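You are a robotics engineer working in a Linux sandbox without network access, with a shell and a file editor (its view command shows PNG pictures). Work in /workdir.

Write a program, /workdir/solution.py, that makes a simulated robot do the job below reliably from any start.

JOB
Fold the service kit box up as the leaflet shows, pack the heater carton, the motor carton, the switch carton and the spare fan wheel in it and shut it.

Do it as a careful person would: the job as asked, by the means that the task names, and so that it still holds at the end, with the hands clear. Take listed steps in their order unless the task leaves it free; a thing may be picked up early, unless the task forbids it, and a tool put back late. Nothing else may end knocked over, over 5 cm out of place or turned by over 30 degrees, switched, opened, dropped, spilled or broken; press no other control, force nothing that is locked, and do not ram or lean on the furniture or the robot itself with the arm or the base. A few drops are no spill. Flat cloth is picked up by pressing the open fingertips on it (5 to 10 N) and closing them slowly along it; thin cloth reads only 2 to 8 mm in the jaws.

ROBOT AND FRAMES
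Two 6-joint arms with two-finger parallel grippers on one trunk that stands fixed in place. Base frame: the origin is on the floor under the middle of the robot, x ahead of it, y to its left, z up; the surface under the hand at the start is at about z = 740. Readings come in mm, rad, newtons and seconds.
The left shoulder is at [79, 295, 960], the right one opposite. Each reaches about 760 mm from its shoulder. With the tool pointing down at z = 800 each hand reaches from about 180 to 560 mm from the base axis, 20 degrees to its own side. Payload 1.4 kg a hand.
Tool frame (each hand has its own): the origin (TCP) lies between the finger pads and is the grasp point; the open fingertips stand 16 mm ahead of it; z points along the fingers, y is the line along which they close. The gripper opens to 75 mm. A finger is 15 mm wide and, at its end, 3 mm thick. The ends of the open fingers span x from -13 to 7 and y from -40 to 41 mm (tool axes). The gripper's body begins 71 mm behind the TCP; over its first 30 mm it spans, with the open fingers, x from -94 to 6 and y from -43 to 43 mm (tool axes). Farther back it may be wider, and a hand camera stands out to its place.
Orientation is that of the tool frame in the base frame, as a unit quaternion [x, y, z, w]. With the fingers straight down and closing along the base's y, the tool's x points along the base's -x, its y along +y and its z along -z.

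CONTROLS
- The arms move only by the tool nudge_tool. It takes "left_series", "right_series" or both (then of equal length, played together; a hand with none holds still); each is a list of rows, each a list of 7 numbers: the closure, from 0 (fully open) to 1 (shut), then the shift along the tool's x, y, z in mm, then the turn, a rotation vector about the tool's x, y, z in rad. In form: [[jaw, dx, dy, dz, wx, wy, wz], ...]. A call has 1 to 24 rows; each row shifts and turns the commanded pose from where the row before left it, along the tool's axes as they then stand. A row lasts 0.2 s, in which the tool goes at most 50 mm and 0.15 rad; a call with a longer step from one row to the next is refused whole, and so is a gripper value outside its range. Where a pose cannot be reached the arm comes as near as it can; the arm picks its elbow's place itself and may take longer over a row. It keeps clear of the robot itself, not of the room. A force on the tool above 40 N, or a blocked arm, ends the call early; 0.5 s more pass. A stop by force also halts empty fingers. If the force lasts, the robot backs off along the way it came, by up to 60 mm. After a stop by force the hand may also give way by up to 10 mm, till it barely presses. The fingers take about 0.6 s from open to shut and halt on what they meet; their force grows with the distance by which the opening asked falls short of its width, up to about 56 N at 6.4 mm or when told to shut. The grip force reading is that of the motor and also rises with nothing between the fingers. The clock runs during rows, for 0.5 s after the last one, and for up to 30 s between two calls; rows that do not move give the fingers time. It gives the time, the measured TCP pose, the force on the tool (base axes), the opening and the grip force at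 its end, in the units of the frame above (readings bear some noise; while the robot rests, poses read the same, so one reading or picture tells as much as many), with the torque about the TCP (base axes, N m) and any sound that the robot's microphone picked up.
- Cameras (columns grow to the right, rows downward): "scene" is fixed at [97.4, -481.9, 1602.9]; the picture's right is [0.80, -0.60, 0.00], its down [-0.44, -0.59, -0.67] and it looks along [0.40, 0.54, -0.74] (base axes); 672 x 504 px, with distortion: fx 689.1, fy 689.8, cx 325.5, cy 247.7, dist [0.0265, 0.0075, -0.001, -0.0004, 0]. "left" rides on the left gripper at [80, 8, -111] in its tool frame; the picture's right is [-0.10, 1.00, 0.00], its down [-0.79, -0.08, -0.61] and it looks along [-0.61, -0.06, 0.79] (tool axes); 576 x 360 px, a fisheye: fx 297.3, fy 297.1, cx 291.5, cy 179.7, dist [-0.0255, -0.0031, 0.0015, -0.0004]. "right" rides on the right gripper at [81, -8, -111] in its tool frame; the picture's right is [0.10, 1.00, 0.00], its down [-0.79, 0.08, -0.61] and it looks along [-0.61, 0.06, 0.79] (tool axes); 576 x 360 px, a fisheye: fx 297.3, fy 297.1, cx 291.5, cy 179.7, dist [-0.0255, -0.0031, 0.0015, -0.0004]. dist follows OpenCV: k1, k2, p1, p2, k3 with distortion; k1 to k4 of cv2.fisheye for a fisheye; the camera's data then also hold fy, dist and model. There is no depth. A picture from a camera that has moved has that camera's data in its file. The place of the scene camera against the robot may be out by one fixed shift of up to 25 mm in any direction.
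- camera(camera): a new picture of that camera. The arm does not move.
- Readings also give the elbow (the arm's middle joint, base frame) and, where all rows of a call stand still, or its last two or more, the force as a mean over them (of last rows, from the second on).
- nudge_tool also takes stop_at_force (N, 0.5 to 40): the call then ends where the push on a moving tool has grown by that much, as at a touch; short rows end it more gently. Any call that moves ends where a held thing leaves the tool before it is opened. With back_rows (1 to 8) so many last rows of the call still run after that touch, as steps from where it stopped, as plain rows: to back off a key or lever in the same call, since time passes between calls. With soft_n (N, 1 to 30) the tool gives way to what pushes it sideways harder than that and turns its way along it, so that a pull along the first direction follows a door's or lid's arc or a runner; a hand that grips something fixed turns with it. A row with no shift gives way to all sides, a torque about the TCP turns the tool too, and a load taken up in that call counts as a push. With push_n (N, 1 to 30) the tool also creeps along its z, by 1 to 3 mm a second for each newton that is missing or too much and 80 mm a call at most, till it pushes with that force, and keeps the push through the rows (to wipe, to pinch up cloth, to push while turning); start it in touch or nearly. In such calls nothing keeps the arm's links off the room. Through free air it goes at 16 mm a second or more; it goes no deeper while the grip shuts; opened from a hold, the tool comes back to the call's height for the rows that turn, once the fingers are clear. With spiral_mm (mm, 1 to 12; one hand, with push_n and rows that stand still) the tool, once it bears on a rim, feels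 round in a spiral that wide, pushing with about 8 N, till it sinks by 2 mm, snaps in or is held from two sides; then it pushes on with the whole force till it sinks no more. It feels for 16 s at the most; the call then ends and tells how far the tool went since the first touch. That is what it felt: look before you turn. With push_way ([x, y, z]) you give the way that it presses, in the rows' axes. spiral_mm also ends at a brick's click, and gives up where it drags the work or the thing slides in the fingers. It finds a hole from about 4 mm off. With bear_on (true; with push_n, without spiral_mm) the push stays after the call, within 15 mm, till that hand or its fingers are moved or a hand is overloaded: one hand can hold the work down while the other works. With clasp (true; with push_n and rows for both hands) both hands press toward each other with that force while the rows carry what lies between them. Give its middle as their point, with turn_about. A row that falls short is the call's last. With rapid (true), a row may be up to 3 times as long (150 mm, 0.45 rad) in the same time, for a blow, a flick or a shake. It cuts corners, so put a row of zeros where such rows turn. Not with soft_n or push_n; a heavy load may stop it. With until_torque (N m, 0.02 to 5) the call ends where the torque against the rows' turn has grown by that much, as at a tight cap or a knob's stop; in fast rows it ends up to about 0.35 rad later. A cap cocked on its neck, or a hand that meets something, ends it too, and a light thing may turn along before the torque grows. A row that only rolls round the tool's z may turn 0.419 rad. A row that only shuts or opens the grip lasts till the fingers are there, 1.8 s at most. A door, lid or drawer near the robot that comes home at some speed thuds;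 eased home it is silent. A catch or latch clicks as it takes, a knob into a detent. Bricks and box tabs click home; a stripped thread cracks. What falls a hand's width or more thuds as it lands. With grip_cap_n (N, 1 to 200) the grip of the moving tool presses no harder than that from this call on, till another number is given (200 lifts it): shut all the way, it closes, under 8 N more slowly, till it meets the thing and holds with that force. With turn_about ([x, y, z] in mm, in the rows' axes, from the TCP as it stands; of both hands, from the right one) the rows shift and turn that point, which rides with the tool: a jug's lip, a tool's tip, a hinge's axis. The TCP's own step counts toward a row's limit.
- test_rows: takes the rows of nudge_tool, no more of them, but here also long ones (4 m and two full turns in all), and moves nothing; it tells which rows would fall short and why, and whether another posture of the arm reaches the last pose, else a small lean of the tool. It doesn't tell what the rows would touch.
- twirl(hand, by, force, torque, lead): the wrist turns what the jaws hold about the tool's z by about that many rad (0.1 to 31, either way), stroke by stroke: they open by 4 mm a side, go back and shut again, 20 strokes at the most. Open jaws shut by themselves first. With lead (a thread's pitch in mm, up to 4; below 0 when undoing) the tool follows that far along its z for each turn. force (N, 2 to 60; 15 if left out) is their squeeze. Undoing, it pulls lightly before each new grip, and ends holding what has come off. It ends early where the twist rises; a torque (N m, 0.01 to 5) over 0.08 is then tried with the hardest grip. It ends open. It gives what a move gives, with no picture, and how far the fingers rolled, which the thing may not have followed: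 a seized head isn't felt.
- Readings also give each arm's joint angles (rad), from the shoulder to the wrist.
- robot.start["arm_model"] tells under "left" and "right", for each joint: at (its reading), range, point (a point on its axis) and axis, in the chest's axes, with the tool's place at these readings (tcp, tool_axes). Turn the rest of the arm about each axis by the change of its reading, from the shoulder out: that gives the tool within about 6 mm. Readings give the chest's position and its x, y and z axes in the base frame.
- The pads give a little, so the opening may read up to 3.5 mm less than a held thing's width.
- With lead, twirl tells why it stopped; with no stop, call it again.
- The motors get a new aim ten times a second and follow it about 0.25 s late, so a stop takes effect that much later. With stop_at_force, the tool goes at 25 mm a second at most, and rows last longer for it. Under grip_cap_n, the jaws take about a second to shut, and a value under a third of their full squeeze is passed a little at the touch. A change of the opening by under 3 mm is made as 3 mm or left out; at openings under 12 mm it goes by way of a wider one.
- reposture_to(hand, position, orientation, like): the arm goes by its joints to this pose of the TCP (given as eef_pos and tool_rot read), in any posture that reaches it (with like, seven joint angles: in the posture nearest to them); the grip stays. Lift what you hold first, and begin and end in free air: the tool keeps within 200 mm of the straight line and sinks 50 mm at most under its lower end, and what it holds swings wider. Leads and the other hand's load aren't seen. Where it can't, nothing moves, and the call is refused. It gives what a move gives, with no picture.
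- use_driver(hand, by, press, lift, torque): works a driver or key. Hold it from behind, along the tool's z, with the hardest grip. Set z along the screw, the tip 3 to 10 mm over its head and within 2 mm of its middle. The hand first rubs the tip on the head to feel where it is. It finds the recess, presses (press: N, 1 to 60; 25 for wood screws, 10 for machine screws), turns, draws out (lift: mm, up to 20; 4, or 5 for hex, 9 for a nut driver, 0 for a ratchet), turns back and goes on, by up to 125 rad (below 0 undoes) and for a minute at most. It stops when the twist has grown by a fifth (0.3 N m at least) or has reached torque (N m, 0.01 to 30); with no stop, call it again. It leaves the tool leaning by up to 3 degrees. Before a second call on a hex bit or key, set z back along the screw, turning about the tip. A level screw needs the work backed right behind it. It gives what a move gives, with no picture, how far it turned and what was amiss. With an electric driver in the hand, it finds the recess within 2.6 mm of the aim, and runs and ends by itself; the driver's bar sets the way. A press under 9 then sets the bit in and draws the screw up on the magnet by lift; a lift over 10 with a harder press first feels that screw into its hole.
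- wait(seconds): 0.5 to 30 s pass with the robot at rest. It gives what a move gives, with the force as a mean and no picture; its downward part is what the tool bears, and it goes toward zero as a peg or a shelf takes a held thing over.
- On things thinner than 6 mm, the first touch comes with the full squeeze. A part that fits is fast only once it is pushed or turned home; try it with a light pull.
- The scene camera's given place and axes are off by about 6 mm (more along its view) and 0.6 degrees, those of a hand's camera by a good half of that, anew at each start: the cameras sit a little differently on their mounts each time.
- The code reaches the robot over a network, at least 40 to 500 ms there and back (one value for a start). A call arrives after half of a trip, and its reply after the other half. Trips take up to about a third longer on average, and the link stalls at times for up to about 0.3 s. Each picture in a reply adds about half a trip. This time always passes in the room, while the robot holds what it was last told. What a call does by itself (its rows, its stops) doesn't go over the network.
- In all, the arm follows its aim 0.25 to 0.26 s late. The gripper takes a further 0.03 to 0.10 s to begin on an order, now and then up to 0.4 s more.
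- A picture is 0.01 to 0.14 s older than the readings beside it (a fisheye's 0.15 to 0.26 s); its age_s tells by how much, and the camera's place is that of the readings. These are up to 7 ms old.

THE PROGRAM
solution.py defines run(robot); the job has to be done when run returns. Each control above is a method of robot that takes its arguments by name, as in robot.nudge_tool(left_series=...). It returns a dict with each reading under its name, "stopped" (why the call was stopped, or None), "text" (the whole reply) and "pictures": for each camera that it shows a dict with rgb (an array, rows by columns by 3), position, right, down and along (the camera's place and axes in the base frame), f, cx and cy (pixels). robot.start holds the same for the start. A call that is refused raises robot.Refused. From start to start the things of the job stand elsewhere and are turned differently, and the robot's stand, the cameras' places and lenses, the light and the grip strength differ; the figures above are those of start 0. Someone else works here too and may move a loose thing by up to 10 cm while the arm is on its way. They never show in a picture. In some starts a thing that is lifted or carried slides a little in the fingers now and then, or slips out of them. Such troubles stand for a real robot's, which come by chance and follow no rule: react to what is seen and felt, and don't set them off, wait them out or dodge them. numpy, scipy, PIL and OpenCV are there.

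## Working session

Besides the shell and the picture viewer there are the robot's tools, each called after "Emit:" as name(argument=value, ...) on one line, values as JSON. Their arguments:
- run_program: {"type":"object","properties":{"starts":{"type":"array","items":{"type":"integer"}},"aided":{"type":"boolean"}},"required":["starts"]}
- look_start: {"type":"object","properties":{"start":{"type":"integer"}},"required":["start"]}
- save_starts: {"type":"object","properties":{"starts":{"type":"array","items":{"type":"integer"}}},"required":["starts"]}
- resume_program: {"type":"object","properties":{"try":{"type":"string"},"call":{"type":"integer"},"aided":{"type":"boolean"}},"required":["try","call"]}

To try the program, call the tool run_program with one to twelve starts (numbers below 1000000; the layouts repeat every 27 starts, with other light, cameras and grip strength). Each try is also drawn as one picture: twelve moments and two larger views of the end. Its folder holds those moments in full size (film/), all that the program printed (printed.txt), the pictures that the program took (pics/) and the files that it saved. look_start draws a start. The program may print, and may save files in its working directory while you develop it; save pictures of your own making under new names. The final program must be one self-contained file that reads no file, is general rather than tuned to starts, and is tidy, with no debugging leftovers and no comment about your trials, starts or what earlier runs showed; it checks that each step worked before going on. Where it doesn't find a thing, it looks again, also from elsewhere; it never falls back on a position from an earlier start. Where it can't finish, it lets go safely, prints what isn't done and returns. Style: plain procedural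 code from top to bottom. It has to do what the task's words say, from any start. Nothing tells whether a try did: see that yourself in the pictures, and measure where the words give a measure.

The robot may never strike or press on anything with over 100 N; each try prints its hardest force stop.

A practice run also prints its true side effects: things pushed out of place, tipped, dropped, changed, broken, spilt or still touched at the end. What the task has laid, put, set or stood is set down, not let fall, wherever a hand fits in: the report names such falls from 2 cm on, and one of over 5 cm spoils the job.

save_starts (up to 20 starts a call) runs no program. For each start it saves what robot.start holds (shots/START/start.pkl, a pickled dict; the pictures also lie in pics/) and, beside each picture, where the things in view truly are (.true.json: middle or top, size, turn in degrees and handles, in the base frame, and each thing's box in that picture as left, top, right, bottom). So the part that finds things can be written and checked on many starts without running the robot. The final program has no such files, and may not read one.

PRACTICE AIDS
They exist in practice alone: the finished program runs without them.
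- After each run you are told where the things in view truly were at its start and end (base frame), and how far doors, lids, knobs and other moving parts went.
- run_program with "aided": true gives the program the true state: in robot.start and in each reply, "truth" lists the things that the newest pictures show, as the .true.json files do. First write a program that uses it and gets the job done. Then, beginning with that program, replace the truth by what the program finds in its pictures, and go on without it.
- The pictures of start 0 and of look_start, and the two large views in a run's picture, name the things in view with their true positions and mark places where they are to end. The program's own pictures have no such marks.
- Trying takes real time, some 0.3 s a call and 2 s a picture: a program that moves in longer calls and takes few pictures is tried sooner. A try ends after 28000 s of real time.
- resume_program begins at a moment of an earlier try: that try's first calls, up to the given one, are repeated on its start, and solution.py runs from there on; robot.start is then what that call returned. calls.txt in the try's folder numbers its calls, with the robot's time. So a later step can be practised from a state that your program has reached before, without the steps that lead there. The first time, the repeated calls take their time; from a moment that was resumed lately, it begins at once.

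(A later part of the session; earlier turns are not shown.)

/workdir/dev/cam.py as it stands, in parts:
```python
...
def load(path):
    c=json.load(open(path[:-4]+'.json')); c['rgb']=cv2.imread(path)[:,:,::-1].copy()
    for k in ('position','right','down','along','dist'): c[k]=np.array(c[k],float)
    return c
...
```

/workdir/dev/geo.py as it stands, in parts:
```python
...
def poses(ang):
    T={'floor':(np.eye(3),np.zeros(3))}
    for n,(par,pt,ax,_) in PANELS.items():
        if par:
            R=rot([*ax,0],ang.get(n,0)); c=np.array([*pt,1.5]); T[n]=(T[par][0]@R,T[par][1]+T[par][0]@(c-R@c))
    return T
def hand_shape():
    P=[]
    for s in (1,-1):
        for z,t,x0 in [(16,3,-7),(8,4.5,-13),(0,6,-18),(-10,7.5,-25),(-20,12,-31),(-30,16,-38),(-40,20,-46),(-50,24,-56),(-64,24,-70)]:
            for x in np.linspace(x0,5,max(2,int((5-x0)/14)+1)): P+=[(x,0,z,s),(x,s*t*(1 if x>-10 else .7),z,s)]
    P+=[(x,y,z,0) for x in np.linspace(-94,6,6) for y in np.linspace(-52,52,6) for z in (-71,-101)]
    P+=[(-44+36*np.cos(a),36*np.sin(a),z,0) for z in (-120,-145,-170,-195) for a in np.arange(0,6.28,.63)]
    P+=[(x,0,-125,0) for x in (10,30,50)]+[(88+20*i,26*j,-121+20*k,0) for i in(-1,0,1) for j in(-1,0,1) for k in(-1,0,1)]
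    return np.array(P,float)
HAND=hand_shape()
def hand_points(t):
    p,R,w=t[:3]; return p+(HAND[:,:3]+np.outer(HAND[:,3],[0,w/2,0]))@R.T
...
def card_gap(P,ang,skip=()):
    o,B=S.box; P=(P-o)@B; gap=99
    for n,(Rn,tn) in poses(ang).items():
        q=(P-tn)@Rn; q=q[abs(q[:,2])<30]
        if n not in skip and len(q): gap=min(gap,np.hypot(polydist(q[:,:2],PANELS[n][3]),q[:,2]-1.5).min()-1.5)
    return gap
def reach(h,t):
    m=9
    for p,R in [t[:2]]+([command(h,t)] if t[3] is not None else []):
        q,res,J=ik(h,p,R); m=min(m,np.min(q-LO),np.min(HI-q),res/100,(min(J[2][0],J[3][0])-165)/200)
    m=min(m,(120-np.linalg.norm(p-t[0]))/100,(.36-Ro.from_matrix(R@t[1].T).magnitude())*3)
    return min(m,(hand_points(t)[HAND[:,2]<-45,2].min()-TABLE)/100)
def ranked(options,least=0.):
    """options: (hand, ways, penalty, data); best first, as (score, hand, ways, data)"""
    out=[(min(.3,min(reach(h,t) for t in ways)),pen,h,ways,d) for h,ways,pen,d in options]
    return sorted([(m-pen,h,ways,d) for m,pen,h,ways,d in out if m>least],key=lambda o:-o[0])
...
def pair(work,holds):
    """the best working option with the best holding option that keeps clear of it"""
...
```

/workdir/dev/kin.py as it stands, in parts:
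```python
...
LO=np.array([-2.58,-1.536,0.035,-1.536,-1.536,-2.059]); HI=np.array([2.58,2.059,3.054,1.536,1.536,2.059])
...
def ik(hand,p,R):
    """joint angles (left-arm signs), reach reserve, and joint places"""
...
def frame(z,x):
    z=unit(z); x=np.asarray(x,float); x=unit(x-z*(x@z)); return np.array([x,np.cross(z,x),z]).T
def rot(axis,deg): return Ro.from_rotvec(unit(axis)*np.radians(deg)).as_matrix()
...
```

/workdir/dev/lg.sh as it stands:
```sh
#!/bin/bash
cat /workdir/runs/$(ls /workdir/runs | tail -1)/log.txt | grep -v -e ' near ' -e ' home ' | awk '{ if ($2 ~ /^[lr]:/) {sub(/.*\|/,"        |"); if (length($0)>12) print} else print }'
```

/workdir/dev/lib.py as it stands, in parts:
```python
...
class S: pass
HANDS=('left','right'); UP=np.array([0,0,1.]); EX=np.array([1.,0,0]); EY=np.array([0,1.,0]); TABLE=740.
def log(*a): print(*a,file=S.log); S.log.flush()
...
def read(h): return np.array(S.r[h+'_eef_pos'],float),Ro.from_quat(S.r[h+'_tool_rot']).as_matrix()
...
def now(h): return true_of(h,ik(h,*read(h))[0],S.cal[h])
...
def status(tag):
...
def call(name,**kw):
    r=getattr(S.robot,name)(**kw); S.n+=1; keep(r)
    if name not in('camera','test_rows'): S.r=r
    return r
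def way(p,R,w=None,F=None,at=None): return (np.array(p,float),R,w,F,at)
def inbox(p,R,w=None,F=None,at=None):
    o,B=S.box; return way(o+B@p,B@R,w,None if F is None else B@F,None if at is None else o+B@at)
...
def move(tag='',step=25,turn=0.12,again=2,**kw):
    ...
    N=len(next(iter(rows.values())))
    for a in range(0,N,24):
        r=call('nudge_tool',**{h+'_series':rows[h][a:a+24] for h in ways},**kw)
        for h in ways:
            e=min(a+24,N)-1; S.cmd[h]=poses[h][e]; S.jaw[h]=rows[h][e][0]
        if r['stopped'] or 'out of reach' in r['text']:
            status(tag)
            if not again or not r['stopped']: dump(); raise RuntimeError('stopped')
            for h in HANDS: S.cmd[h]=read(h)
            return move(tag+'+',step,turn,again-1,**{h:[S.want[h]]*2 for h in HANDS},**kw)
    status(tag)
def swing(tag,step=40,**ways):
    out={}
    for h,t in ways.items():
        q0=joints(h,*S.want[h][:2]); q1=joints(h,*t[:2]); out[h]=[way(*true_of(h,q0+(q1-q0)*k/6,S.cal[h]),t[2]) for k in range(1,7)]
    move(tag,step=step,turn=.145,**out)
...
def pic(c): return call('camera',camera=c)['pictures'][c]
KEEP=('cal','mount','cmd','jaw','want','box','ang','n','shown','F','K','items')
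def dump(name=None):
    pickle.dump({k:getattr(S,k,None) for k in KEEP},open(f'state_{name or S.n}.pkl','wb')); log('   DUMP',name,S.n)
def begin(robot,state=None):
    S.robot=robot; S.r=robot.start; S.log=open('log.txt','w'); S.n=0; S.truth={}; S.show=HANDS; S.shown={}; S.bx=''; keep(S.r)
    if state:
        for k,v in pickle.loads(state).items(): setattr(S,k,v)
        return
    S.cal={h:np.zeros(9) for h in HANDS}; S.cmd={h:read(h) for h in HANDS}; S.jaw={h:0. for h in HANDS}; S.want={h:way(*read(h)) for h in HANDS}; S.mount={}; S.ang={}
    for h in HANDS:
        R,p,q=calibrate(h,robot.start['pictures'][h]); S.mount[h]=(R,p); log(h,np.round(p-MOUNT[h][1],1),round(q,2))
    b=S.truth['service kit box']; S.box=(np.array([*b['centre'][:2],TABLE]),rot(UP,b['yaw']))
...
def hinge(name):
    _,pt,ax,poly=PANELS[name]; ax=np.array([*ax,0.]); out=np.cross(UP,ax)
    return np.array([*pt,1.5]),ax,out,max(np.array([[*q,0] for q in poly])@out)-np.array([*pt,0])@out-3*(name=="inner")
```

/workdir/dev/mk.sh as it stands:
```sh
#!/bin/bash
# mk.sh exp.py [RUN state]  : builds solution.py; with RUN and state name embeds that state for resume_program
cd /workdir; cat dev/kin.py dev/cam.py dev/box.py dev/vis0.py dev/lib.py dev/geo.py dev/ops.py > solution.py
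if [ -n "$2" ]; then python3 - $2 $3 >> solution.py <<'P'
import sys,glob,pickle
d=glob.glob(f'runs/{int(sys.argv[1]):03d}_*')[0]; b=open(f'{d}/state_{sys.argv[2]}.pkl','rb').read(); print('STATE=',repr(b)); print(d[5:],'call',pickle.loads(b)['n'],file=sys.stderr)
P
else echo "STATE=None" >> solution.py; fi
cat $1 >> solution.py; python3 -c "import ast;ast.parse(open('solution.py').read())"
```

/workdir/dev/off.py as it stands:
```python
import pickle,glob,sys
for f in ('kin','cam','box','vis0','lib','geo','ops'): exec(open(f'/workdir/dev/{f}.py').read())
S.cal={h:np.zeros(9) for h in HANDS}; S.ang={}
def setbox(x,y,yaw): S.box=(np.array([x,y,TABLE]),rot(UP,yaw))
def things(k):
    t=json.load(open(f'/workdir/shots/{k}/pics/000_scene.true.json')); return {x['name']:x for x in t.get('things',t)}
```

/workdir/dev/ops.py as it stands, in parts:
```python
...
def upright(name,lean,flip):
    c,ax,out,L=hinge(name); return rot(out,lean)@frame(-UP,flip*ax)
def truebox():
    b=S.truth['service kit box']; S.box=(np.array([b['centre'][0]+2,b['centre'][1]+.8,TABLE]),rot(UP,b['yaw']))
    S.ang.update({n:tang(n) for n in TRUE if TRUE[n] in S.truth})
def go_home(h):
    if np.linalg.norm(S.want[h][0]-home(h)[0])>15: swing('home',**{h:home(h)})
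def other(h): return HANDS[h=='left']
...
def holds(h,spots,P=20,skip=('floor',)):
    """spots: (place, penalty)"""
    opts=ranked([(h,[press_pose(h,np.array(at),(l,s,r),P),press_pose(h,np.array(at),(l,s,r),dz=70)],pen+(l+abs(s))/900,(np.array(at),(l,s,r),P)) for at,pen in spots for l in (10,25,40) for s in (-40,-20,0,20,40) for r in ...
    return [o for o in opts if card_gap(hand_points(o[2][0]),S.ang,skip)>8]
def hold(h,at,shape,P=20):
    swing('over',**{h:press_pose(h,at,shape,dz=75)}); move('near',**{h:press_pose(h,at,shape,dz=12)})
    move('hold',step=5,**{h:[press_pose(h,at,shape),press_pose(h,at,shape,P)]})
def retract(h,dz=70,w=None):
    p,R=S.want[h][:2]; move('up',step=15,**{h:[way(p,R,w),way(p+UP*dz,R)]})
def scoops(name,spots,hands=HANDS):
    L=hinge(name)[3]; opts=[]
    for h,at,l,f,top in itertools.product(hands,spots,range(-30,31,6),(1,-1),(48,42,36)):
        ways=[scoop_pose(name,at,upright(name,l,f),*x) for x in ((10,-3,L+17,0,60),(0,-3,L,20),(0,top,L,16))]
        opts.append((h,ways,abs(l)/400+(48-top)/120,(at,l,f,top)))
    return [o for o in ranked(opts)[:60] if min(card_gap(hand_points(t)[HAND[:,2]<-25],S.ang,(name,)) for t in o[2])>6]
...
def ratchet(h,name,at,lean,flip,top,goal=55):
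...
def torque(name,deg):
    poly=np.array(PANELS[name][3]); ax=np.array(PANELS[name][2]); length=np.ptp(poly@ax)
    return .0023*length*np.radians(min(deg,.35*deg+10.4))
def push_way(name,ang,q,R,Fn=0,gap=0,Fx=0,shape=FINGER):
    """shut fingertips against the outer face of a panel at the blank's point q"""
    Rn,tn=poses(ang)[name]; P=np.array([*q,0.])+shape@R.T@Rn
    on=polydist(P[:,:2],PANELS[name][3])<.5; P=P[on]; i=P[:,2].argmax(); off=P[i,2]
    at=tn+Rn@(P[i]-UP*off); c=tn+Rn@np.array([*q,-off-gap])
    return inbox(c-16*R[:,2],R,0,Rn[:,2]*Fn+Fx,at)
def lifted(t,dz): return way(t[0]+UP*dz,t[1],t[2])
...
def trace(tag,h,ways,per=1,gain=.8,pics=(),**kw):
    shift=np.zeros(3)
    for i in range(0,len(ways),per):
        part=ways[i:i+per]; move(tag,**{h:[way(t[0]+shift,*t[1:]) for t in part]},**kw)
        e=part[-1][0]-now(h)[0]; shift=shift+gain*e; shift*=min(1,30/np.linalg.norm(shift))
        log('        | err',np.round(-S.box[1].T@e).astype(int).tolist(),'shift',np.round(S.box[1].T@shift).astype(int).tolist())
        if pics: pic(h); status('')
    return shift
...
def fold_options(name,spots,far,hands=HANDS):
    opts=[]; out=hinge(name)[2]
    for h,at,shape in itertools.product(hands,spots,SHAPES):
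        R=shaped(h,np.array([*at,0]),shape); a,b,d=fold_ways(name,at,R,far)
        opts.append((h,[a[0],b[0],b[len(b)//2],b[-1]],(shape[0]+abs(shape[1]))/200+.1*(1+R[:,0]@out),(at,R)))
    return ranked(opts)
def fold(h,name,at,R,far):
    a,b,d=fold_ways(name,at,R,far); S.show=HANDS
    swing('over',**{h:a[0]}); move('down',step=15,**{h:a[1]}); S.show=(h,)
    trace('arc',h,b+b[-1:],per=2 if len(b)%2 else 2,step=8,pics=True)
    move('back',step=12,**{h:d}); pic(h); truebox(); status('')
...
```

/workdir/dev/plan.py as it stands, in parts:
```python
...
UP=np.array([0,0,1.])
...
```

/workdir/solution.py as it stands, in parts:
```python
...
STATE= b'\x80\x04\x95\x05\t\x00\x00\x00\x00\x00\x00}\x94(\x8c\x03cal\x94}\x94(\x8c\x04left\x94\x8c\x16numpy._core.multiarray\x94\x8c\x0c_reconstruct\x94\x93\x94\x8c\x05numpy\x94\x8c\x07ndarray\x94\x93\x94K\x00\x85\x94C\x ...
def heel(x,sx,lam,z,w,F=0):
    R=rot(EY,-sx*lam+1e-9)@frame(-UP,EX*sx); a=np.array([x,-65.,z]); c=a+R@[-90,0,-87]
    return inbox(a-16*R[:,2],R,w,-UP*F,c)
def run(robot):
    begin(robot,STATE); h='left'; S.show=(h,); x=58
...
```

```bash
cd /workdir; cat >> dev/ops.py <<'E'
def heel(x,sx,lam,z,w,F=0):
    R=rot(EY,-sx*lam+1e-9)@frame(-UP,EX*sx); a=np.array([x,-65.,z]); c=a+R@[-90,0,-87]
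    return inbox(a-16*R[:,2],R,w,-UP*F,c)
def carry(h,o1,yaw1):
    o,B=S.box; p,R=now(h); d=(yaw1-np.degrees(np.arctan2(B[1,0],B[0,0]))+180)%360-180; o1=np.array([*o1,TABLE])
    at=lambda k,dz:way(o+(o1-o)*k+rot(UP,d*k+1e-9)@(p-o)+UP*dz,rot(UP,d*k+1e-9)@R,0)
    move('carry',step=12,**{h:[at(k,2) for k in np.linspace(0,1,5)]+[at(1,0)]*2})
def lid_holds():
    return sorted(sum([holds(h,[((x,y,3),0.02*(y<118)) for x in (-55,0,55) for y in (30,95,135,200)],skip=('floor','lid','back')) for h in HANDS],[]),key=lambda o:-o[0])
E
cat > dev/e1.py <<'E'
SP={'wingR':[(82,196)],'wingL':[(-82,196)],'flap':[(0,246),(35,246),(-35,246)]}
def run(robot):
    begin(robot,STATE); h='left'; S.show=(h,); x=58
    def go(tag,t,**k): move(tag,step=4,turn=.06,**{h:[t]*5},**k); pic(h); status('')
    go('heel',heel(x,1,27,17,13,14)); go('heel',heel(x,1,27,17,13,26))
    for k in range(4):
        go('pump',heel(x,1,27,17,8,27)); c='click' in S.r['text']
        go('pump',heel(x,1,27,17,13,27))
        if c or 'click' in S.r['text']: break
    go('grip',heel(x,1,27,23,0,0)); retract('right',90); go_home('right'); pic('scene'); truebox()
    carry(h,(395,105),183); retract(h,80,30); go_home(h); pic('scene'); status(''); truebox(); dump('front')
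    for n in SP:
        _,h,_,d=scoops(n,SP[n])[0]; log(n,h,d); go_home(other(h)); ratchet(h,n,*d)
        w,k=pair(fold_options(n,SP[n],168),lid_holds()); go_home(w[1]); S.show=HANDS; hold(k[1],*k[3]); fold(w[1],n,*w[3],168); retract(k[1]); go_home(k[1]); go_home(w[1]); pic('scene'); truebox(); dump(n)
E
dev/mk.sh dev/e1.py 45 lean
```

```text
045_start5 call 295
```

Emit:
resume_program(try="045_start5", call=295, aided=true)

```text
start 5: the program ran to its end; ended at 1014 s after 177 calls; force stops 0; side effects: none; picture: runs/049_start5/film.png
truly, at the start (base frame, mm): service kit box middle [423.0, 6.0, 741.0], turned 172.0 degrees; heater carton middle [442.0, 275.0, 753.0], turned 2.0 degrees; service kit box inside top [422.0, 4.0, 743.0], turned 172.0 degrees; motor carton middle [692.0, 149.0, 753.0], turned -20.0 degrees; switch carton middle [465.0, -357.0, 751.0], turned -180.0 degrees; spare fan wheel middle [513.0, -282.0, 748.0], turned -163.0 degrees; service kit box right side middle [312.0, 20.0, 741.0], turned to 0.0 degrees (shut 90.0, open 0.0); service kit box right front ear middle [325.0, 114.0, 741.0], turned to -0.0 degrees (shut 90.0, open 0.0); service kit box right lid wing middle [299.0, -165.0, 741.0], turned to 0.0 degrees (shut 90.0, open 0.0); service kit box right back ear middle [300.0, -72.0, 741.0], turned to 0.0 degrees (shut 90.0, open 0.0); service kit box lid middle [399.0, -175.0, 741.0], turned to -0.0 degrees (shut 90.0, open 0.0); service kit box back wall middle [410.0, -87.0, 741.0], turned to -0.0 degrees (shut 90.0, open 0.0); service kit box front wall middle [435.0, 99.0, 741.0], turned to -0.0 degrees (shut 90.0, open 0.0); service kit box wall top middle [439.0, 126.0, 741.0],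 turned to -0.0 degrees (shut 90.0, open 0.0); service kit box lid flap middle [388.0, -258.0, 741.0], turned to 0.0 degrees (shut 90.0, open 0.0); service kit box inner wall middle [442.0, 153.0, 741.0], turned to -0.0 degrees (shut 90.0, open 0.0)
truly, at the end (base frame, mm): service kit box middle [370.0, 90.0, 742.0], turned 178.0 degrees; heater carton middle [446.0, 262.0, 753.0], turned 4.0 degrees; service kit box inside top [370.0, 89.0, 743.0], turned 178.0 degrees; motor carton middle [692.0, 149.0, 753.0], turned -20.0 degrees; switch carton middle [465.0, -357.0, 751.0], turned -180.0 degrees; spare fan wheel middle [513.0, -282.0, 748.0], turned -163.0 degrees; service kit box wall top middle [372.0, 156.0, 791.0], turned to 85.1 degrees (shut 90.0, open 0.0); service kit box right front ear middle [314.0, 158.0, 767.0], turned to 89.6 degrees (shut 90.0, open 0.0); service kit box lid flap middle [363.0, -168.0, 757.0], turned to 52.1 degrees (shut 90.0, open 0.0); service kit box front wall middle [372.0, 160.0, 766.0], turned to 89.4 degrees (shut 90.0, open 0.0); service kit box inner wall middle [372.0, 152.0, 767.0], turned to 94.0 degrees (shut 90.0, open 0.0); service kit box right side middle [283.0, 93.0, 766.0], turned to 89.0 degrees (shut 90.0, open 0.0); service kit box right lid wing middle [275.0, -92.0, 758.0], turned to 63.4 degrees (shut 90.0, open 0.0); service kit box lid middle [365.0, -92.0, 742.0], turned to -0.0 degrees (shut 90.0, open 0.0); service kit box left lid wing middle [444.0, -97.0, 760.0], turned to 98.2 degrees (shut 90.0, open 0.0); service kit box left side middle [457.0, 88.0, 766.0], turned to 89.0 degrees (shut 90.0, open 0.0)
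truly, parts that move: service kit box right side turns from 90 (shut) to 0 (open) degrees: 0 at the start, 0 to 89.1 on the way, 89 at the end; service kit box right front ear turns from 90 (shut) to 0 (open) degrees: -0 at the start, -0 to 90 on the way, 89.6 at the end; service kit box right lid wing turns from 90 (shut) to 0 (open) degrees: 0 at the start, 0 to 119.4 on the way, 63.4 at the end; service kit box right back ear turns from 90 (shut) to 0 (open) degrees: 0 at the start, 0 to 79 on the way, 77.9 at the end; service kit box lid turns from 90 (shut) to 0 (open) degrees: -0 at the start, -0 to 2.6 on the way, -0 at the end; service kit box back wall turns from 90 (shut) to 0 (open) degrees: -0 at the start, -0.4 to 3.3 on the way, 0 at the end; service kit box front wall turns from 90 (shut) to 0 (open) degrees: -0 at the start, -0 to 90.5 on the way, 89.4 at the end; service kit box wall top turns from 90 (shut) to 0 (open) degrees: -0 at the start, -0 to 86.8 on the way, 85.1 at the end
```

```bash
cd /workdir; dev/lg.sh | grep -v -e ' over ' -e ' up ' -e ' down ' -e ' hold ' -e '| err' | cut -c1-150
```

```text
#296 heel l:[53,-67,21] e[-5,-2,4] F[2,-3,17] o12 g4 | 407 30 741 y-169 t0 iwl=118 wt=56
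#298 heel l:[54,-68,17] e[-3,-3,0] F[0,0,27] o12 g3 |  iwl=106 fwl=90 wt=70 rs=88 ls=88
#300 pump l:[55,-69,17] e[-3,-3,0] F[-2,0,27] o10 g24 |  iwl=109
        |  iwl=110
#302 pump l:[55,-69,16] e[-3,-4,-1] F[2,-1,27] o13 g0 |  iwl=96 wt=84 rs=89 ls=89
      >> heard: click, click
      >> heard: click, click
#304 grip l:[53,-67,19] e[-4,-2,-3] F[0,-1,0] o9 g41 |  iwl=94 wt=87
#309 carry l:[44,-147,19] e[1,2,-1] F[-1,1,0] o9 g42 | 392 101 742 y-177 t0 
   DUMP front 312
wingR right ((82, 196), -12, -1, 36)
  stroke 0 36
#316 close r:[107,199,1] e[5,2,-2] F[2,-1,21] o38 g10 | 391 96 742 y-177 t0 
#317 tilt r:[103,196,15] e[5,0,-1] F[1,1,15] o33 g0 | 391 96 742 y-178 t0 rlw=1
#319 ease r:[101,197,16] e[-2,1,-2] F[-3,-1,-1] o57 g0 | 393 97 742 y-176 t0 rlw=4
  stroke 4 36
#322 close r:[106,199,1] e[3,2,-2] F[0,-1,20] o39 g13 | 392 97 742 y-176 t0 
#323 tilt r:[101,197,16] e[3,1,0] F[3,1,17] o36 g13 |  rlw=43
#325 ease r:[101,198,15] e[-1,1,-4] F[-2,-1,-1] o57 g0 |  rlw=17
  stroke 17 36
#328 close r:[103,198,1] e[3,2,-2] F[0,0,20] o42 g10 | 391 96 742 y-176 t0 
#329 tilt r:[99,197,15] e[0,1,-1] F[1,1,16] o36 g10 |  rlw=57
#331 ease r:[101,198,15] e[-1,2,-3] F[-3,-1,-2] o57 g0 |  rlw=25
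  stroke 25 36
#334 close r:[103,199,1] e[4,3,-2] F[4,0,20] o39 g11 | 390 95 742 y-176 t0 
#335 tilt r:[99,197,15] e[1,1,-1] F[1,2,16] o33 g11 |  rlw=66
#337 ease r:[101,199,15] e[-1,2,-3] F[-2,-2,-1] o57 g0 | 391 94 742 y-176 t0 rlw=32
  stroke 32 36
#340 close r:[96,201,1] e[-2,5,-2] F[1,0,16] o26 g3 | 389 93 742 y-177 t0 rlw=57
#341 tilt r:[86,198,5] e[-6,2,-6] F[0,0,17] o3 g18 | 387 94 742 y-176 t0 rlw=119
#343 ease r:[97,200,15] e[-1,4,-3] F[2,1,0] o48 g0 | 388 94 742 y-175 t0 rlw=64
   pair 0.23 0.27 right [[-0.7, 0.8, 0.0], [0.0, 0.0, -1.0]] 0.25 (array([ 0, 30,  3]), (10, -20, 0), 20) 63.0
#352 arc r:[99,198,16] e[-2,2,-3] F[3,-1,0] o0 g0 |  rlw=80 bwl=1
#354 arc r:[85,196,25] e[-2,1,-2] F[7,4,1] o0 g0 | 389 93 741 y-175 t0 rlw=96 bwl=3 l=1
#356 arc r:[67,200,21] e[-10,5,-4] F[7,4,2] o0 g0 | 392 93 741 y-172 t0 rlw=105 bwl=1
#358 arc r:[69,200,15] e[-6,8,-7] F[7,5,5] o0 g0 |  rlw=103
#360 arc r:[78,195,0] e[10,5,-16] F[2,0,5] o0 g0 |  rlw=98
#362 arc r:[73,195,1] e[18,5,-22] F[4,1,1] o0 g0 |  rlw=104
#364 back r:[96,197,81] e[0,1,-5] F[1,0,-2] o0 g0 |  rlw=64
   DUMP wingR 369
wingL right ((-82, 196), 18, 1, 48)
  stroke 0 48
#373 close r:[-103,198,1] e[-1,2,-3] F[2,0,19] o38 g10 |  llw=2
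#374 tilt r:[-103,194,22] e[-7,-1,2] F[-1,0,-1] o34 g0 | 392 93 742 y-171 t0 llw=10 STOP stopped in row 20 (right hand): the arm was blocked (hand on 
#375 tilt+ r:[-97,198,20] e[-2,2,0] F[-1,0,-2] o34 g0 | 391 94 742 y-172 t0  STOP stopped in row 24 (right hand): the arm was blocked (hand on somethi
#377 tilt++ r:[-87,197,11] e[8,1,-8] F[2,1,15] o33 g0 | 390 94 742 y-173 t0 
#379 ease r:[-95,194,12] e[7,-2,-7] F[5,1,-1] o57 g0 | 389 95 742 y-174 t0 
  stroke 10 48
#382 close r:[-100,196,1] e[2,0,-3] F[0,0,21] o39 g9 | 388 95 742 y-174 t0 llw=11
#383 tilt r:[-99,192,21] e[-5,-4,2] F[0,0,-1] o34 g0 | 389 95 742 y-174 t0 llw=26 STOP stopped in row 19 (right hand): the held thing left the tool; t
#385 tilt+ r:[-86,195,11] e[9,-1,-8] F[2,1,14] o33 g0 |  
#387 ease r:[-94,195,13] e[8,-1,-5] F[9,3,1] o57 g0 | 387 96 742 y-174 t0 
  stroke 26 48
#390 close r:[-95,196,1] e[4,0,-3] F[-2,-1,19] o45 g9 | 388 96 742 y-174 t0 
#391 tilt r:[-89,193,13] e[8,-2,-8] F[0,1,13] o29 g8 |  llw=83
#393 ease r:[-94,195,13] e[8,-1,-6] F[9,3,1] o57 g0 | 384 96 742 y-175 t0 llw=41
  stroke 41 48
#396 close r:[-79,197,1] e[17,0,-3] F[4,1,20] o11 g11 | 386 96 742 y-175 t0 llw=84
#398 tilt r:[-76,194,1] e[9,-2,-7] F[0,0,15] o5 g11 | 385 97 742 y-176 t0 llw=129
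#401 ease r:[-90,196,13] e[8,0,-6] F[10,3,1] o50 g0 | 379 97 742 y-176 t0 llw=71
   pair 0.01 0.06 right [[0.9, 0.4, -0.2], [-0.2, -0.1, -1.0]] 0.27 (array([ 0, 30,  3]), (10, 0, 55), 20) inf
#410 arc r:[-93,197,11] e[6,1,-10] F[-10,-3,-4] o0 g0 |  llw=96
#412 arc r:[-80,198,21] e[9,3,-12] F[-8,-1,-1] o0 g0 | 378 96 741 y-177 t0 llw=103 bwl=2 l=1
#414 arc r:[-42,203,14] e[39,9,-20] F[-10,-1,2] o0 g0 | 377 96 741 y177 t0 llw=145
        |  llw=147
#416 arc r:[-38,203,6] e[51,12,-26] F[-7,-1,3] o0 g0 |  llw=170
#418 arc r:[-40,203,5] e[45,12,-18] F[0,0,11] o0 g0 |  llw=172
#420 arc r:[-40,203,5] e[46,13,-16] F[2,1,12] o0 g0 |  
#422 back r:[-91,196,74] e[6,-1,-12] F[2,0,-2] o0 g0 |  llw=98
   DUMP wingL 427
flap right ((0, 246), 12, 1, 48)
  stroke 0 48
#431 close r:[13,270,0] e[12,4,-3] F[-1,1,16] o39 g10 | 377 94 742 y177 t0 lf=1
#432 tilt r:[10,262,19] e[9,2,1] F[2,0,17] o36 g11 |  lf=50
#434 ease r:[8,268,16] e[8,1,-2] F[-4,-4,-2] o57 g0 | 377 96 742 y177 t0 lf=20
  stroke 20 48
#437 close r:[13,269,0] e[12,5,-3] F[2,1,16] o38 g10 | 377 93 742 y177 t0 
#438 tilt r:[10,260,18] e[10,2,0] F[5,1,18] o34 g11 |  lf=74
#440 ease r:[9,268,17] e[9,1,-1] F[1,-1,-1] o57 g0 | 376 94 742 y177 t0 lf=36 lbe=78
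  stroke 36 48
#443 close r:[15,262,0] e[14,0,-3] F[2,1,17] o33 g3 | 376 91 742 y177 t0 lf=45
#444 tilt r:[12,251,9] e[11,-6,-6] F[-4,-3,16] o11 g20 | 375 90 742 y177 t0 lf=118
#446 ease r:[8,266,16] e[8,0,-2] F[-2,-3,0] o55 g0 | 370 90 742 y178 t0 lf=64
   pair 0.24 0.29 right [[0.4, -0.9, 0.0], [0.0, 0.0, -1.0]] 0.25 (array([-55,  30,   3]), (25, 0, 0), 20) 69.0
#455 arc r:[44,264,19] e[8,0,-1] F[-1,1,0] o0 g0 |  lf=76 l=1
#457 arc r:[42,246,25] e[13,-4,0] F[0,4,0] o0 g0 |  lf=107 l=3
#459 arc r:[24,204,29] e[0,-37,5] F[2,2,0] o0 g0 |  lf=74
        |  lf=70
#461 arc r:[40,242,8] e[7,-17,-6] F[-1,-1,2] o0 g0 |  lf=49
#463 arc r:[44,241,1] e[15,-4,-11] F[1,-2,5] o0 g0 |  lf=48
#465 arc r:[44,238,1] e[21,6,-17] F[2,3,3] o0 g0 |  lf=50
#467 back r:[43,259,84] e[7,-1,-2] F[0,1,-2] o0 g0 |  lf=52
   DUMP flap 472
```

```bash
cd /workdir
python3 - <<'E'
s=open('/workdir/dev/lib.py').read()
s=s.replace("            for h in HANDS: S.cmd[h]=read(h)\n","            for h in HANDS: S.cmd[h]=read(h)\n            S.dirty=set(HANDS)\n")
s=s.replace("def swing(tag,step=40,**ways):\n    out={}\n","""def resync(h):
    if h in S.dirty:
        S.dirty.discard(h); p,R=S.cmd[h]; call('reposture_to',hand=h,position=p.tolist(),orientation=Ro.from_matrix(R).as_quat().tolist()); status('resync')
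def swing(tag,step=40,**ways):
    out={}
    for h in ways: resync(h)
""")
s=s.replace("S.shown={}; S.bx=''","S.shown={}; S.dirty=set(); S.tipped=False; S.bx=''").replace("'F','K','items')","'F','K','items','dirty','tipped')")
s=s.replace("for k,v in pickle.loads(state).items(): setattr(S,k,v)","for k,v in pickle.loads(state).items(): setattr(S,k,v)\n        S.dirty=S.dirty or set()")
open('/workdir/dev/lib.py','w').write(s)
s=open('/workdir/dev/geo.py').read()
s=s.replace("    return T\ndef hand_shape","""    if S.tipped:
        R,t=T['back']; T={n:(R.T@a,R.T@(b-t)) for n,(a,b) in T.items()}
    return T
def hand_shape""").replace("np.linspace(-52,52,6) for z in (-71,-101)]","np.linspace(-46,46,6) for z in (-71,-101)]")
open('/workdir/dev/geo.py','w').write(s)
s=open('/workdir/dev/ops.py').read()
s=s.replace("""    b=S.truth['service kit box']; S.box=(np.array([b['centre'][0]+2,b['centre'][1]+.8,TABLE]),rot(UP,b['yaw']))
""","""    b=S.truth['service kit box']; S.box=(np.array([b['centre'][0]+2,b['centre'][1]+.8,TABLE]),rot(UP,b['yaw']))
    if S.tipped:
        t=S.truth['lid']; B=rot(UP,np.degrees(np.arctan2(t['axis'][1],t['axis'][0]))); S.box=(np.array([t['pivot'][0]+2,t['pivot'][1]+.8,TABLE])-B@[0,118,0],B)
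""")
s+='''
def tip_way(x,R0,a,w,P=0,back=0):
    c=np.array([x,69,1.5]); T=rot(-EX,a+1e-9); R=T@R0
    return inbox(c+T@[0,-134.5,24]-(16+back)*R[:,2],R,w,np.r_[-UP*P],c)
def tip_options(hands=HANDS):
    opts=[]
    for h,x,l,f in itertools.product(hands,(-45,0,45),range(-30,31,10),(1,-1)):
        R0=upright('inner',l,f); ways=[tip_way(x,R0,0,40,0,60)]+[tip_way(x,R0,a,9,4) for a in (0,50,95)]
        if card_gap(hand_points(ways[1]),S.ang,('front','top','inner','fearR','fearL'))>5: opts.append((h,ways,abs(l)/300,(x,R0)))
    return ranked(opts)
def tip_up(h,x,R0):
    P=lambda *a:tip_way(x,R0,*a); S.show=(h,)
    swing('over',**{h:P(0,40,0,60)}); move('down',step=12,**{h:P(0,40)}); move('grip',**{h:[P(0,0)]*3})
    for a in (25,50,75,95): move('tip',step=12,turn=.09,**{h:[P(a-10,0,4),P(a,0,4)]}); pic(h); status('')
    move('back',step=12,turn=.09,**{h:[P(72,0,4),P(50,0,2),P(50,35),P(50,35)]}); move('out',step=12,**{h:P(50,35,0,60)}); S.tipped=True; pic(h); status('')
def twist_way(name,at,R0,th,w,P=0,r=18,back=0):
    c,ax,out,L=hinge(name); c=np.array([*at,1.5]); T=rot(ax,th-90+1e-9); R=T@R0
    return inbox(c+T@UP*r-(16+back)*R[:,2],R,w,-UP*P,c)
def twist_options(name,spots,far,hands=HANDS):
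    opts=[]
    for h,at,l,f in itertools.product(hands,spots,range(-24,25,8),(1,-1)):
        P=lambda *a,**k:twist_way(name,at,upright(name,l,f),*a,**k)
        opts.append((h,[P(80,40,back=60),P(80,40),P(120,3,4),P(far,3,4)],abs(l)/200,(at,upright(name,l,f))))
    return [o for o in ranked(opts,-.1) if min(card_gap(hand_points(t),S.ang,(name,'lid','back','flap')) for t in o[2])>4]
def twist(h,name,at,R0,far):
    P=lambda *a,**k:twist_way(name,at,R0,*a,**k); S.show=(h,); f=S.ang[name]
    swing('over',**{h:P(f+8,40,back=60)}); move('down',step=12,**{h:P(f+8,40)}); move('grip',**{h:[P(f+8,0)]*3})
    for th in (120,140,far): move('twist',step=12,turn=.09,**{h:[P(th-15,0,5),P(th,0,5)]}); pic(h); status('')
    move('back',step=12,turn=.1,**{h:[P(130,0,4),P(100,0,2),P(100,30),P(100,30)]}); move('out',step=12,**{h:P(100,30,back=60)}); pic(h); truebox(); status('')
def shove_ways(name,at,R,far):
    c,ax,out,L=hinge(name); r=L-13; q=(np.array([*at,0])+out*r)[:2]; f=S.ang[name]; A=lambda th:{**S.ang,name:th}
    first=push_way(name,A(f),q,R,gap=12)
    arc=[push_way(name,A(th),q,R,torque(name,th)/r*850*min(1,(th-f)/(th-.65*(th-16)))) for th in np.linspace(f,far,int((far-f)/12)+2)]
    rest=.65*(far-16); back=[push_way(name,A(far+(rest-far)*k),q,R,torque(name,far)/r*850*max(0,.8-k),g) for k,g in ((.33,0),(.66,2),(1,10))]
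    return [lifted(first,70),first],arc,back+[lifted(back[-1],60)]
def shove_options(name,spots,far,hands=HANDS):
    opts=[]; c,ax,out,L=hinge(name)
    for h,at,t,l,r in itertools.product(hands,spots,(48,40),(-20,0,20),(-120,-90,-60,-30,0,30,60,90,120,150,180,-150)):
        R=rot(ax,-t)@rot(out,l+1e-9)@rot(UP,r+1e-9)@frame(-UP,ax); a,b,d=shove_ways(name,at,R,far)
        opts.append((h,[a[0],a[1],b[len(b)//2],b[-1]],(48-t)/200+abs(l)/300,(at,R)))
    return [o for o in ranked(opts)[:80] if min(card_gap(hand_points(t),S.ang,(name,'lid')) for t in o[2])>6 and min(hand_points(t)[HAND[:,2]<-45,2].min() for t in o[2])>TABLE+10]
def shove(h,name,at,R,far):
    a,b,d=shove_ways(name,at,R,far); S.show=HANDS
    swing('over',**{h:a[0]}); move('down',step=15,**{h:a[1]}); S.show=(h,)
    trace('arc',h,b+b[-1:],per=2,step=8,pics=True,gain=.6)
    move('back',step=12,**{h:d}); pic(h); truebox(); status('')
'''
s=s.replace("for y in (30,95,135,200)]","for y in ((135,165,200) if S.tipped else (30,95,135,200))]")
open('/workdir/dev/ops.py','w').write(s)
E
sed -i 's/S.ang={}$/S.ang={}; S.tipped=False/' dev/off.py
cat > dev/t6.py <<'E'
exec(open('/workdir/dev/off.py').read())
for k,v in pickle.load(open('/workdir/runs/045_start5/state_lean.pkl','rb')).items(): setattr(S,k,v)
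S.log=sys.stdout; o,B=S.box; S.ang.update(front=90,top=90,inner=90,sideR=89,sideL=89,fearR=90,fearL=90); A0=dict(S.ang)
SP={'wingL':[(-82,196),(-82,210)],'wingR':[(82,196),(82,210)],'flap':[(0,246),(35,246),(-35,246)]}
sh=lambda op:[(round(float(o[0]),2),o[1],np.round((S.box[1].T@o[2][-1][1])[:,[0,2]].T,1).tolist()) for o in op[:1]]
for pose in ((409,30,191),(400,0,180),(400,60,180),(400,100,180),(400,60,165),(420,100,165)):
    setbox(*pose); S.tipped=False; S.ang=dict(A0); print(pose,'tip',sh(tip_options())); S.tipped=True; S.ang['back']=49
    for n,sp in SP.items():
        op=scoops(n,sp); print('  ',n,[(round(float(o[0]),2),o[1],o[3]) for o in op[:1]],'twist',sh(twist_options(n,sp,157)))
        S.ang[n]=65
        if n!='wingL':
            try: pair(shove_options(n,sp,165),lid_holds())
            except Exception as e: print('     none')
        S.ang[n]=95
E
python3 dev/t6.py
```

```text
(409, 30, 191) tip []
   wingL [(0.03, 'right', ((-82, 210), 6, -1, 48))] twist []
   wingR [(0.06, 'right', ((82, 196), -18, 1, 36))] twist []
   pair 0.12 0.19 left [[0.8, 0.5, -0.4], [-0.6, 0.3, -0.7]] 0.24 (array([  0, 200,   3]), (10, 40, 0), 20) 43.0
   flap [(0.29, 'right', ((35, 246), 0, 1, 48))] twist []
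   pair 0.15 0.26 right [[1.0, 0.0, -0.0], [-0.0, -0.6, -0.8]] 0.18 (array([ 55, 135,   3]), (10, 0, 55), 20) 52.0
(400, 0, 180) tip []
   wingL [(0.28, 'right', ((-82, 196), -6, 1, 48))] twist [(0.0, 'right', [[0.0, 1.0, 0.0], [-0.9, 0.0, -0.4]])]
   wingR [(0.2, 'right', ((82, 196), 0, -1, 36))] twist []
   pair 0.04 0.09 left [[0.7, 0.5, -0.6], [-0.6, 0.0, -0.8]] 0.24 (array([  0, 200,   3]), (10, 40, 0), 20) 40.0
   flap [(0.29, 'right', ((35, 246), 0, 1, 48))] twist []
   pair 0.19 0.3 right [[1.0, -0.0, -0.0], [-0.0, -0.7, -0.7]] 0.21 (array([ 55, 135,   3]), (10, 0, 55), 20) inf
(400, 60, 180) tip []
   wingL [(0.28, 'right', ((-82, 210), 0, 1, 48))] twist [(-0.04, 'right', [[-0.1, 1.0, -0.1], [-0.9, -0.1, -0.4]])]
   wingR [(0.18, 'right', ((82, 196), -6, -1, 36))] twist []
   pair 0.04 0.09 left [[0.7, 0.5, -0.6], [-0.6, 0.0, -0.8]] 0.24 (array([  0, 200,   3]), (10, 40, 0), 20) 39.0
   flap [(0.28, 'right', ((0, 246), 6, 1, 48))] twist []
   pair 0.29 0.3 right [[1.0, -0.0, -0.0], [-0.0, -0.7, -0.7]] 0.29 (array([  0, 135,   3]), (10, 0, 55), 20) inf
(400, 100, 180) tip []
   wingL [(0.21, 'right', ((-82, 210), 6, 1, 48))] twist [(-0.08, 'right', [[-0.1, 1.0, -0.1], [-0.9, -0.1, -0.4]])]
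   wingR [(0.17, 'right', ((82, 210), -6, -1, 36))] twist []
   pair 0.06 0.11 left [[0.8, 0.0, -0.6], [-0.6, 0.0, -0.8]] 0.24 (array([  0, 200,   3]), (10, 40, 0), 20) 39.0
   flap [(0.26, 'right', ((0, 246), 12, 1, 48))] twist []
   pair 0.29 0.3 right [[1.0, -0.0, -0.0], [-0.0, -0.7, -0.7]] 0.29 (array([  0, 135,   3]), (10, 0, 55), 20) inf
(400, 60, 165) tip []
   wingL [(0.29, 'right', ((-82, 196), 0, 1, 48))] twist [(0.0, 'right', [[-0.0, 1.0, 0.0], [-0.9, 0.0, -0.4]])]
   wingR [(0.28, 'right', ((82, 196), -6, -1, 48))] twist []
   pair -0.16 -0.05 right [[0.7, 0.5, -0.5], [-0.7, 0.3, -0.6]] 0.14 (array([  0, 165,   3]), (10, -40, -55), 20) 23.0
   flap [(0.26, 'right', ((35, 246), 12, 1, 48))] twist []
   pair 0.29 0.3 right [[1.0, -0.0, -0.0], [-0.0, -0.7, -0.7]] 0.29 (array([  0, 135,   3]), (10, 0, 55), 20) inf
(420, 100, 165) tip []
   wingL [(0.29, 'right', ((-82, 196), 0, 1, 48))] twist [(0.0, 'right', [[-0.0, 1.0, 0.0], [-0.9, 0.0, -0.4]])]
   wingR [(0.26, 'right', ((82, 196), -12, -1, 48))] twist []
   pair -0.03 0.07 right [[0.8, 0.0, -0.6], [-0.6, 0.3, -0.7]] 0.06 (array([-55, 165,   3]), (25, -40, -55), 20) 34.0
   flap [(0.22, 'left', ((35, 246), 18, 1, 48))] twist []
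   pair 0.29 0.3 right [[1.0, -0.0, -0.0], [-0.0, -0.7, -0.7]] 0.29 (array([  0, 135,   3]), (10, 0, 55), 20) inf
```

```bash
cd /workdir; cat >> dev/off.py <<'E'
def why(h,t):
    q,res,J=ik(h,*t[:2]); m=np.minimum(q-LO,HI-q); d={**{f'j{i+1}':v for i,v in enumerate(m)},'far':res/100,'body':(min(J[2][0],J[3][0])-165)/200,'table':(hand_points(t)[HAND[:,2]<-45,2].min()-TABLE)/100}
    k=min(d,key=d.get); return f'{k}={d[k]:.2f}'
E
cat > dev/t6.py <<'E'
exec(open('/workdir/dev/off.py').read())
S.log=sys.stdout; S.ang=dict(front=90,top=90,inner=90,sideR=89,sideL=89,fearR=90,fearL=90,bearR=80,bearL=80); A0=dict(S.ang)
for pose in ((409,30,191),(400,-30,180),(420,0,160)):
    setbox(*pose); print(pose)
    for h,x,l,f in itertools.product(('right',),(0,),(-25,0,25),(1,-1)):
        R0=upright('inner',l,f); print(h,x,l,f,[why(h,tip_way(x,R0,a,9,4)) for a in (0,25,50,75,95)],round(card_gap(hand_points(tip_way(x,R0,0,9,4)),S.ang,('front','top','inner','fearR','fearL'))))
setbox(400,60,180)
for n,at in (('wingL',(-82,196)),('wingR',(82,196)),('flap',(0,246))):
  for h,l,f in itertools.product(HANDS,(-20,0,20),(1,-1)):
    r=[why(h,twist_way(n,at,upright(n,l,f),th,3,4)) for th in (80,120,140,150,157)]
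    if float(r[2].split('=')[1])>-.1: print(n,h,l,f,r)
E
python3 dev/t6.py
```

```text
(409, 30, 191)
right 0 -25 1 ['j6=-0.29', 'j6=-0.29', 'j6=-0.20', 'j6=0.08', 'j4=-0.57'] 13
right 0 -25 -1 ['far=0.67', 'body=0.92', 'body=0.94', 'j5=0.52', 'j4=-0.31'] 20
right 0 0 1 ['j6=-0.35', 'j6=-0.48', 'j6=-0.62', 'j6=-0.83', 'j4=-1.19'] 23
right 0 0 -1 ['far=-0.21', 'far=0.39', 'j5=0.70', 'j5=0.23', 'j4=-1.73'] 23
right 0 25 1 ['j6=-0.50', 'j6=-0.79', 'j6=-0.95', 'j4=-0.46', 'j4=-1.13'] 20
right 0 25 -1 ['far=-1.06', 'far=-0.61', 'far=-0.36', 'j4=-0.73', 'j4=-1.36'] 13
(400, -30, 180)
right 0 -25 1 ['j6=-0.14', 'j6=-0.16', 'j6=-0.10', 'j4=0.13', 'j4=-0.86'] 13
right 0 -25 -1 ['table=0.83', 'body=0.82', 'body=0.74', 'j4=0.51', 'j4=-0.55'] 20
right 0 0 1 ['j6=-0.23', 'j6=-0.36', 'j6=-0.48', 'j6=-0.64', 'j4=-1.06'] 23
right 0 0 -1 ['far=0.22', 'j4=0.83', 'j5=0.72', 'j5=0.24', 'j4=-1.49'] 23
right 0 25 1 ['j6=-0.40', 'j6=-0.68', 'j6=-1.06', 'j6=-0.19', 'j4=-0.73'] 20
right 0 25 -1 ['far=-0.57', 'j4=-0.14', 'j4=0.12', 'j4=-0.42', 'j4=-1.35'] 13
(420, 0, 160)
right 0 -25 1 ['j6=0.22', 'j6=0.21', 'j6=0.24', 'j4=-0.01', 'j4=-0.95'] 13
right 0 -25 -1 ['far=0.35', 'body=0.89', 'body=0.61', 'j4=0.16', 'j4=-0.76'] 20
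right 0 0 1 ['j6=0.10', 'j6=0.05', 'j6=0.05', 'j6=0.21', 'j4=-0.87'] 23
right 0 0 -1 ['far=-0.15', 'far=0.87', 'j5=0.95', 'j5=0.57', 'j4=-0.56'] 23
right 0 25 1 ['far=-0.28', 'j6=-0.22', 'j6=-0.37', 'j6=-0.54', 'j4=-1.19'] 20
right 0 25 -1 ['far=-0.72', 'far=0.09', 'j5=0.60', 'j5=0.21', 'j4=-1.59'] 13
wingL left -20 1 ['far=-0.20', 'j6=-0.17', 'j6=-0.05', 'table=-0.05', 'table=-0.14']
wingL left -20 -1 ['far=-0.76', 'far=0.53', 'table=0.29', 'table=0.11', 'table=-0.03']
wingL left 0 -1 ['far=-1.38', 'far=-0.20', 'far=0.22', 'table=0.14', 'table=0.00']
wingL right -20 1 ['j4=-0.17', 'table=0.37', 'table=0.10', 'table=-0.05', 'table=-0.14']
wingL right -20 -1 ['j4=0.08', 'j6=-0.05', 'j6=-0.04', 'j6=0.00', 'table=-0.03']
wingL right 0 1 ['far=0.20', 'table=0.61', 'table=0.34', 'table=0.14', 'table=0.00']
wingL right 0 -1 ['j6=0.24', 'j6=0.18', 'j6=0.21', 'table=0.14', 'j4=-0.01']
wingL right 20 1 ['j4=0.48', 'table=0.57', 'table=0.29', 'table=0.11', 'j4=-0.05']
wingL right 20 -1 ['j6=0.35', 'j6=0.33', 'table=0.10', 'table=-0.05', 'table=-0.14']
wingR right -20 1 ['j6=0.22', 'j6=0.32', 'j4=0.09', 'j4=-0.15', 'j4=-0.33']
wingR right -20 -1 ['body=0.49', 'j4=0.49', 'j4=-0.04', 'j4=-0.38', 'j4=-0.69']
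flap left 0 1 ['far=-1.23', 'far=0.19', 'table=0.34', 'table=0.14', 'table=0.00']
flap left 0 -1 ['far=-0.76', 'j6=-0.10', 'j6=-0.03', 'j6=0.05', 'table=0.00']
flap left 20 1 ['far=-0.75', 'table=0.57', 'table=0.29', 'table=0.11', 'table=-0.03']
flap left 20 -1 ['far=-0.32', 'j6=0.03', 'table=0.10', 'table=-0.05', 'table=-0.14']
flap right 0 1 ['table=0.80', 'j4=0.43', 'j4=-0.01', 'j4=-0.47', 'j4=-0.58']
flap right 20 1 ['table=0.74', 'table=0.57', 'table=0.29', 'table=0.11', 'table=-0.03']
```

```bash
cd /workdir; python3 - <<'E'
s=open('/workdir/dev/ops.py').read()
a=s.index("def tip_way"); b=s.index("def tip_up")
s=s[:a]+'''def tip_way(q,R0,a,w,P=0,back=0):
    c=np.array([q[0],69,1.5]); T=rot(-EX,a+1e-9); R=T@R0
    return inbox(c+T@[0,q[1]-69,22]-(16+back)*R[:,2],R,w,np.r_[-UP*P],c)
def tip_options(hands=HANDS,angles=(0,50,95)):
    opts=[]
    for h,s,y,l,f in itertools.product(hands,(1,-1),(-35,-15,5,25),range(0,51,10),(1,-1)):
        R0=rot(EX,l+1e-9)@frame(-UP,f*EY); q=(86.5*s,y); ways=[tip_way(q,R0,0,34,0,50)]+[tip_way(q,R0,a,3,4) for a in angles]
        if card_gap(hand_points(tip_way(q,R0,0,34)),{**S.ang,'back':0},('sideR','sideL'))>6: opts.append((h,ways,0,(q,R0)))
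    return ranked(opts)
'''+s[b:]
s=s.replace("P=lambda *a:tip_way(x,R0,*a); S.show=(h,)\n    swing('over',**{h:P(0,40,0,60)}); move('down',step=12,**{h:P(0,40)})","P=lambda *a:tip_way(x,R0,*a); S.show=(h,)\n    swing('over',**{h:P(0,34,0,60)}); move('down',step=12,**{h:P(0,34)})")
open('/workdir/dev/ops.py','w').write(s)
E
cat > dev/t6.py <<'E'
exec(open('/workdir/dev/off.py').read())
S.log=sys.stdout; S.ang=dict(front=90,top=90,inner=90,sideR=89,sideL=89,fearR=90,fearL=90,bearR=80,bearL=80); A0=dict(S.ang)
for pose in ((409,30,191),(392,101,183),(400,-30,180),(400,60,180),(420,0,160),(400,150,180)):
    setbox(*pose); print(pose)
    for o in tip_options()[:3]: print('  ',round(o[0],2),o[1],o[3][0],np.round(o[3][1][:,[0,2]].T,1).tolist(),[why(o[1],t) for t in o[2]])
E
python3 dev/t6.py
```

```text
(409, 30, 191)
(392, 101, 183)
(400, -30, 180)
(400, 60, 180)
(420, 0, 160)
(400, 150, 180)
```

```bash
cd /workdir; cat > dev/t6.py <<'E'
exec(open('/workdir/dev/off.py').read())
S.log=sys.stdout; S.ang=dict(front=90,top=90,inner=90,sideR=89,sideL=89,fearR=90,fearL=90,bearR=80,bearL=80); A0=dict(S.ang)
for pose in ((400,-30,180),(400,100,180),(420,60,160),(400,60,200)):
    setbox(*pose); print(pose); out=[]
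    for h,s,y,l,f in itertools.product(HANDS,(1,-1),(-35,-15,5,25),range(0,61,10),(1,-1)):
        R0=rot(EX,l+1e-9)@frame(-UP,f*EY); q=(86.5*s,y); ways=[tip_way(q,R0,a,3,4) for a in (0,50,90)]
        g=card_gap(hand_points(tip_way(q,R0,0,24)),S.ang,('sideR','sideL'))
        if g>2: out.append((round(min(reach(h,t) for t in ways),2),h,q,l,f,round(g),[why(h,t) for t in ways]))
    for o in sorted(out,key=lambda o:-o[0])[:3]: print('  ',*o)
E
python3 dev/t6.py
```

```text
(400, -30, 180)
   0.1 right (86.5, 25) 30 1 4 ['j4=0.21', 'body=0.68', 'table=0.10']
   0.04 right (86.5, 5) 20 1 9 ['j4=0.37', 'body=0.65', 'table=0.04']
   -0.01 right (86.5, -15) 10 1 9 ['j4=0.54', 'body=0.62', 'table=-0.01']
(400, 100, 180)
   -0.12 left (86.5, 25) 60 -1 13 ['table=-0.12', 'body=0.71', 'j4=-0.09']
   -0.14 left (86.5, 5) 60 -1 6 ['table=-0.12', 'body=0.71', 'j4=-0.14']
   -0.21 right (86.5, 5) 10 1 19 ['far=-0.12', 'body=0.61', 'table=-0.21']
(420, 60, 160)
   -0.06 left (86.5, 25) 50 -1 17 ['table=0.16', 'body=0.69', 'j4=-0.06']
   -0.11 left (86.5, 5) 50 -1 16 ['table=0.16', 'j4=0.70', 'j4=-0.11']
   -0.12 left (86.5, 5) 60 -1 6 ['table=-0.12', 'body=0.75', 'j4=0.13']
(400, 60, 200)
   0.1 right (86.5, 25) 30 1 4 ['j4=0.14', 'body=0.87', 'table=0.10']
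   0.04 right (86.5, 5) 20 1 9 ['j4=0.30', 'j6=0.87', 'table=0.04']
   -0.08 right (86.5, -15) 10 -1 20 ['j6=-0.08', 'j6=0.35', 'table=0.08']
```

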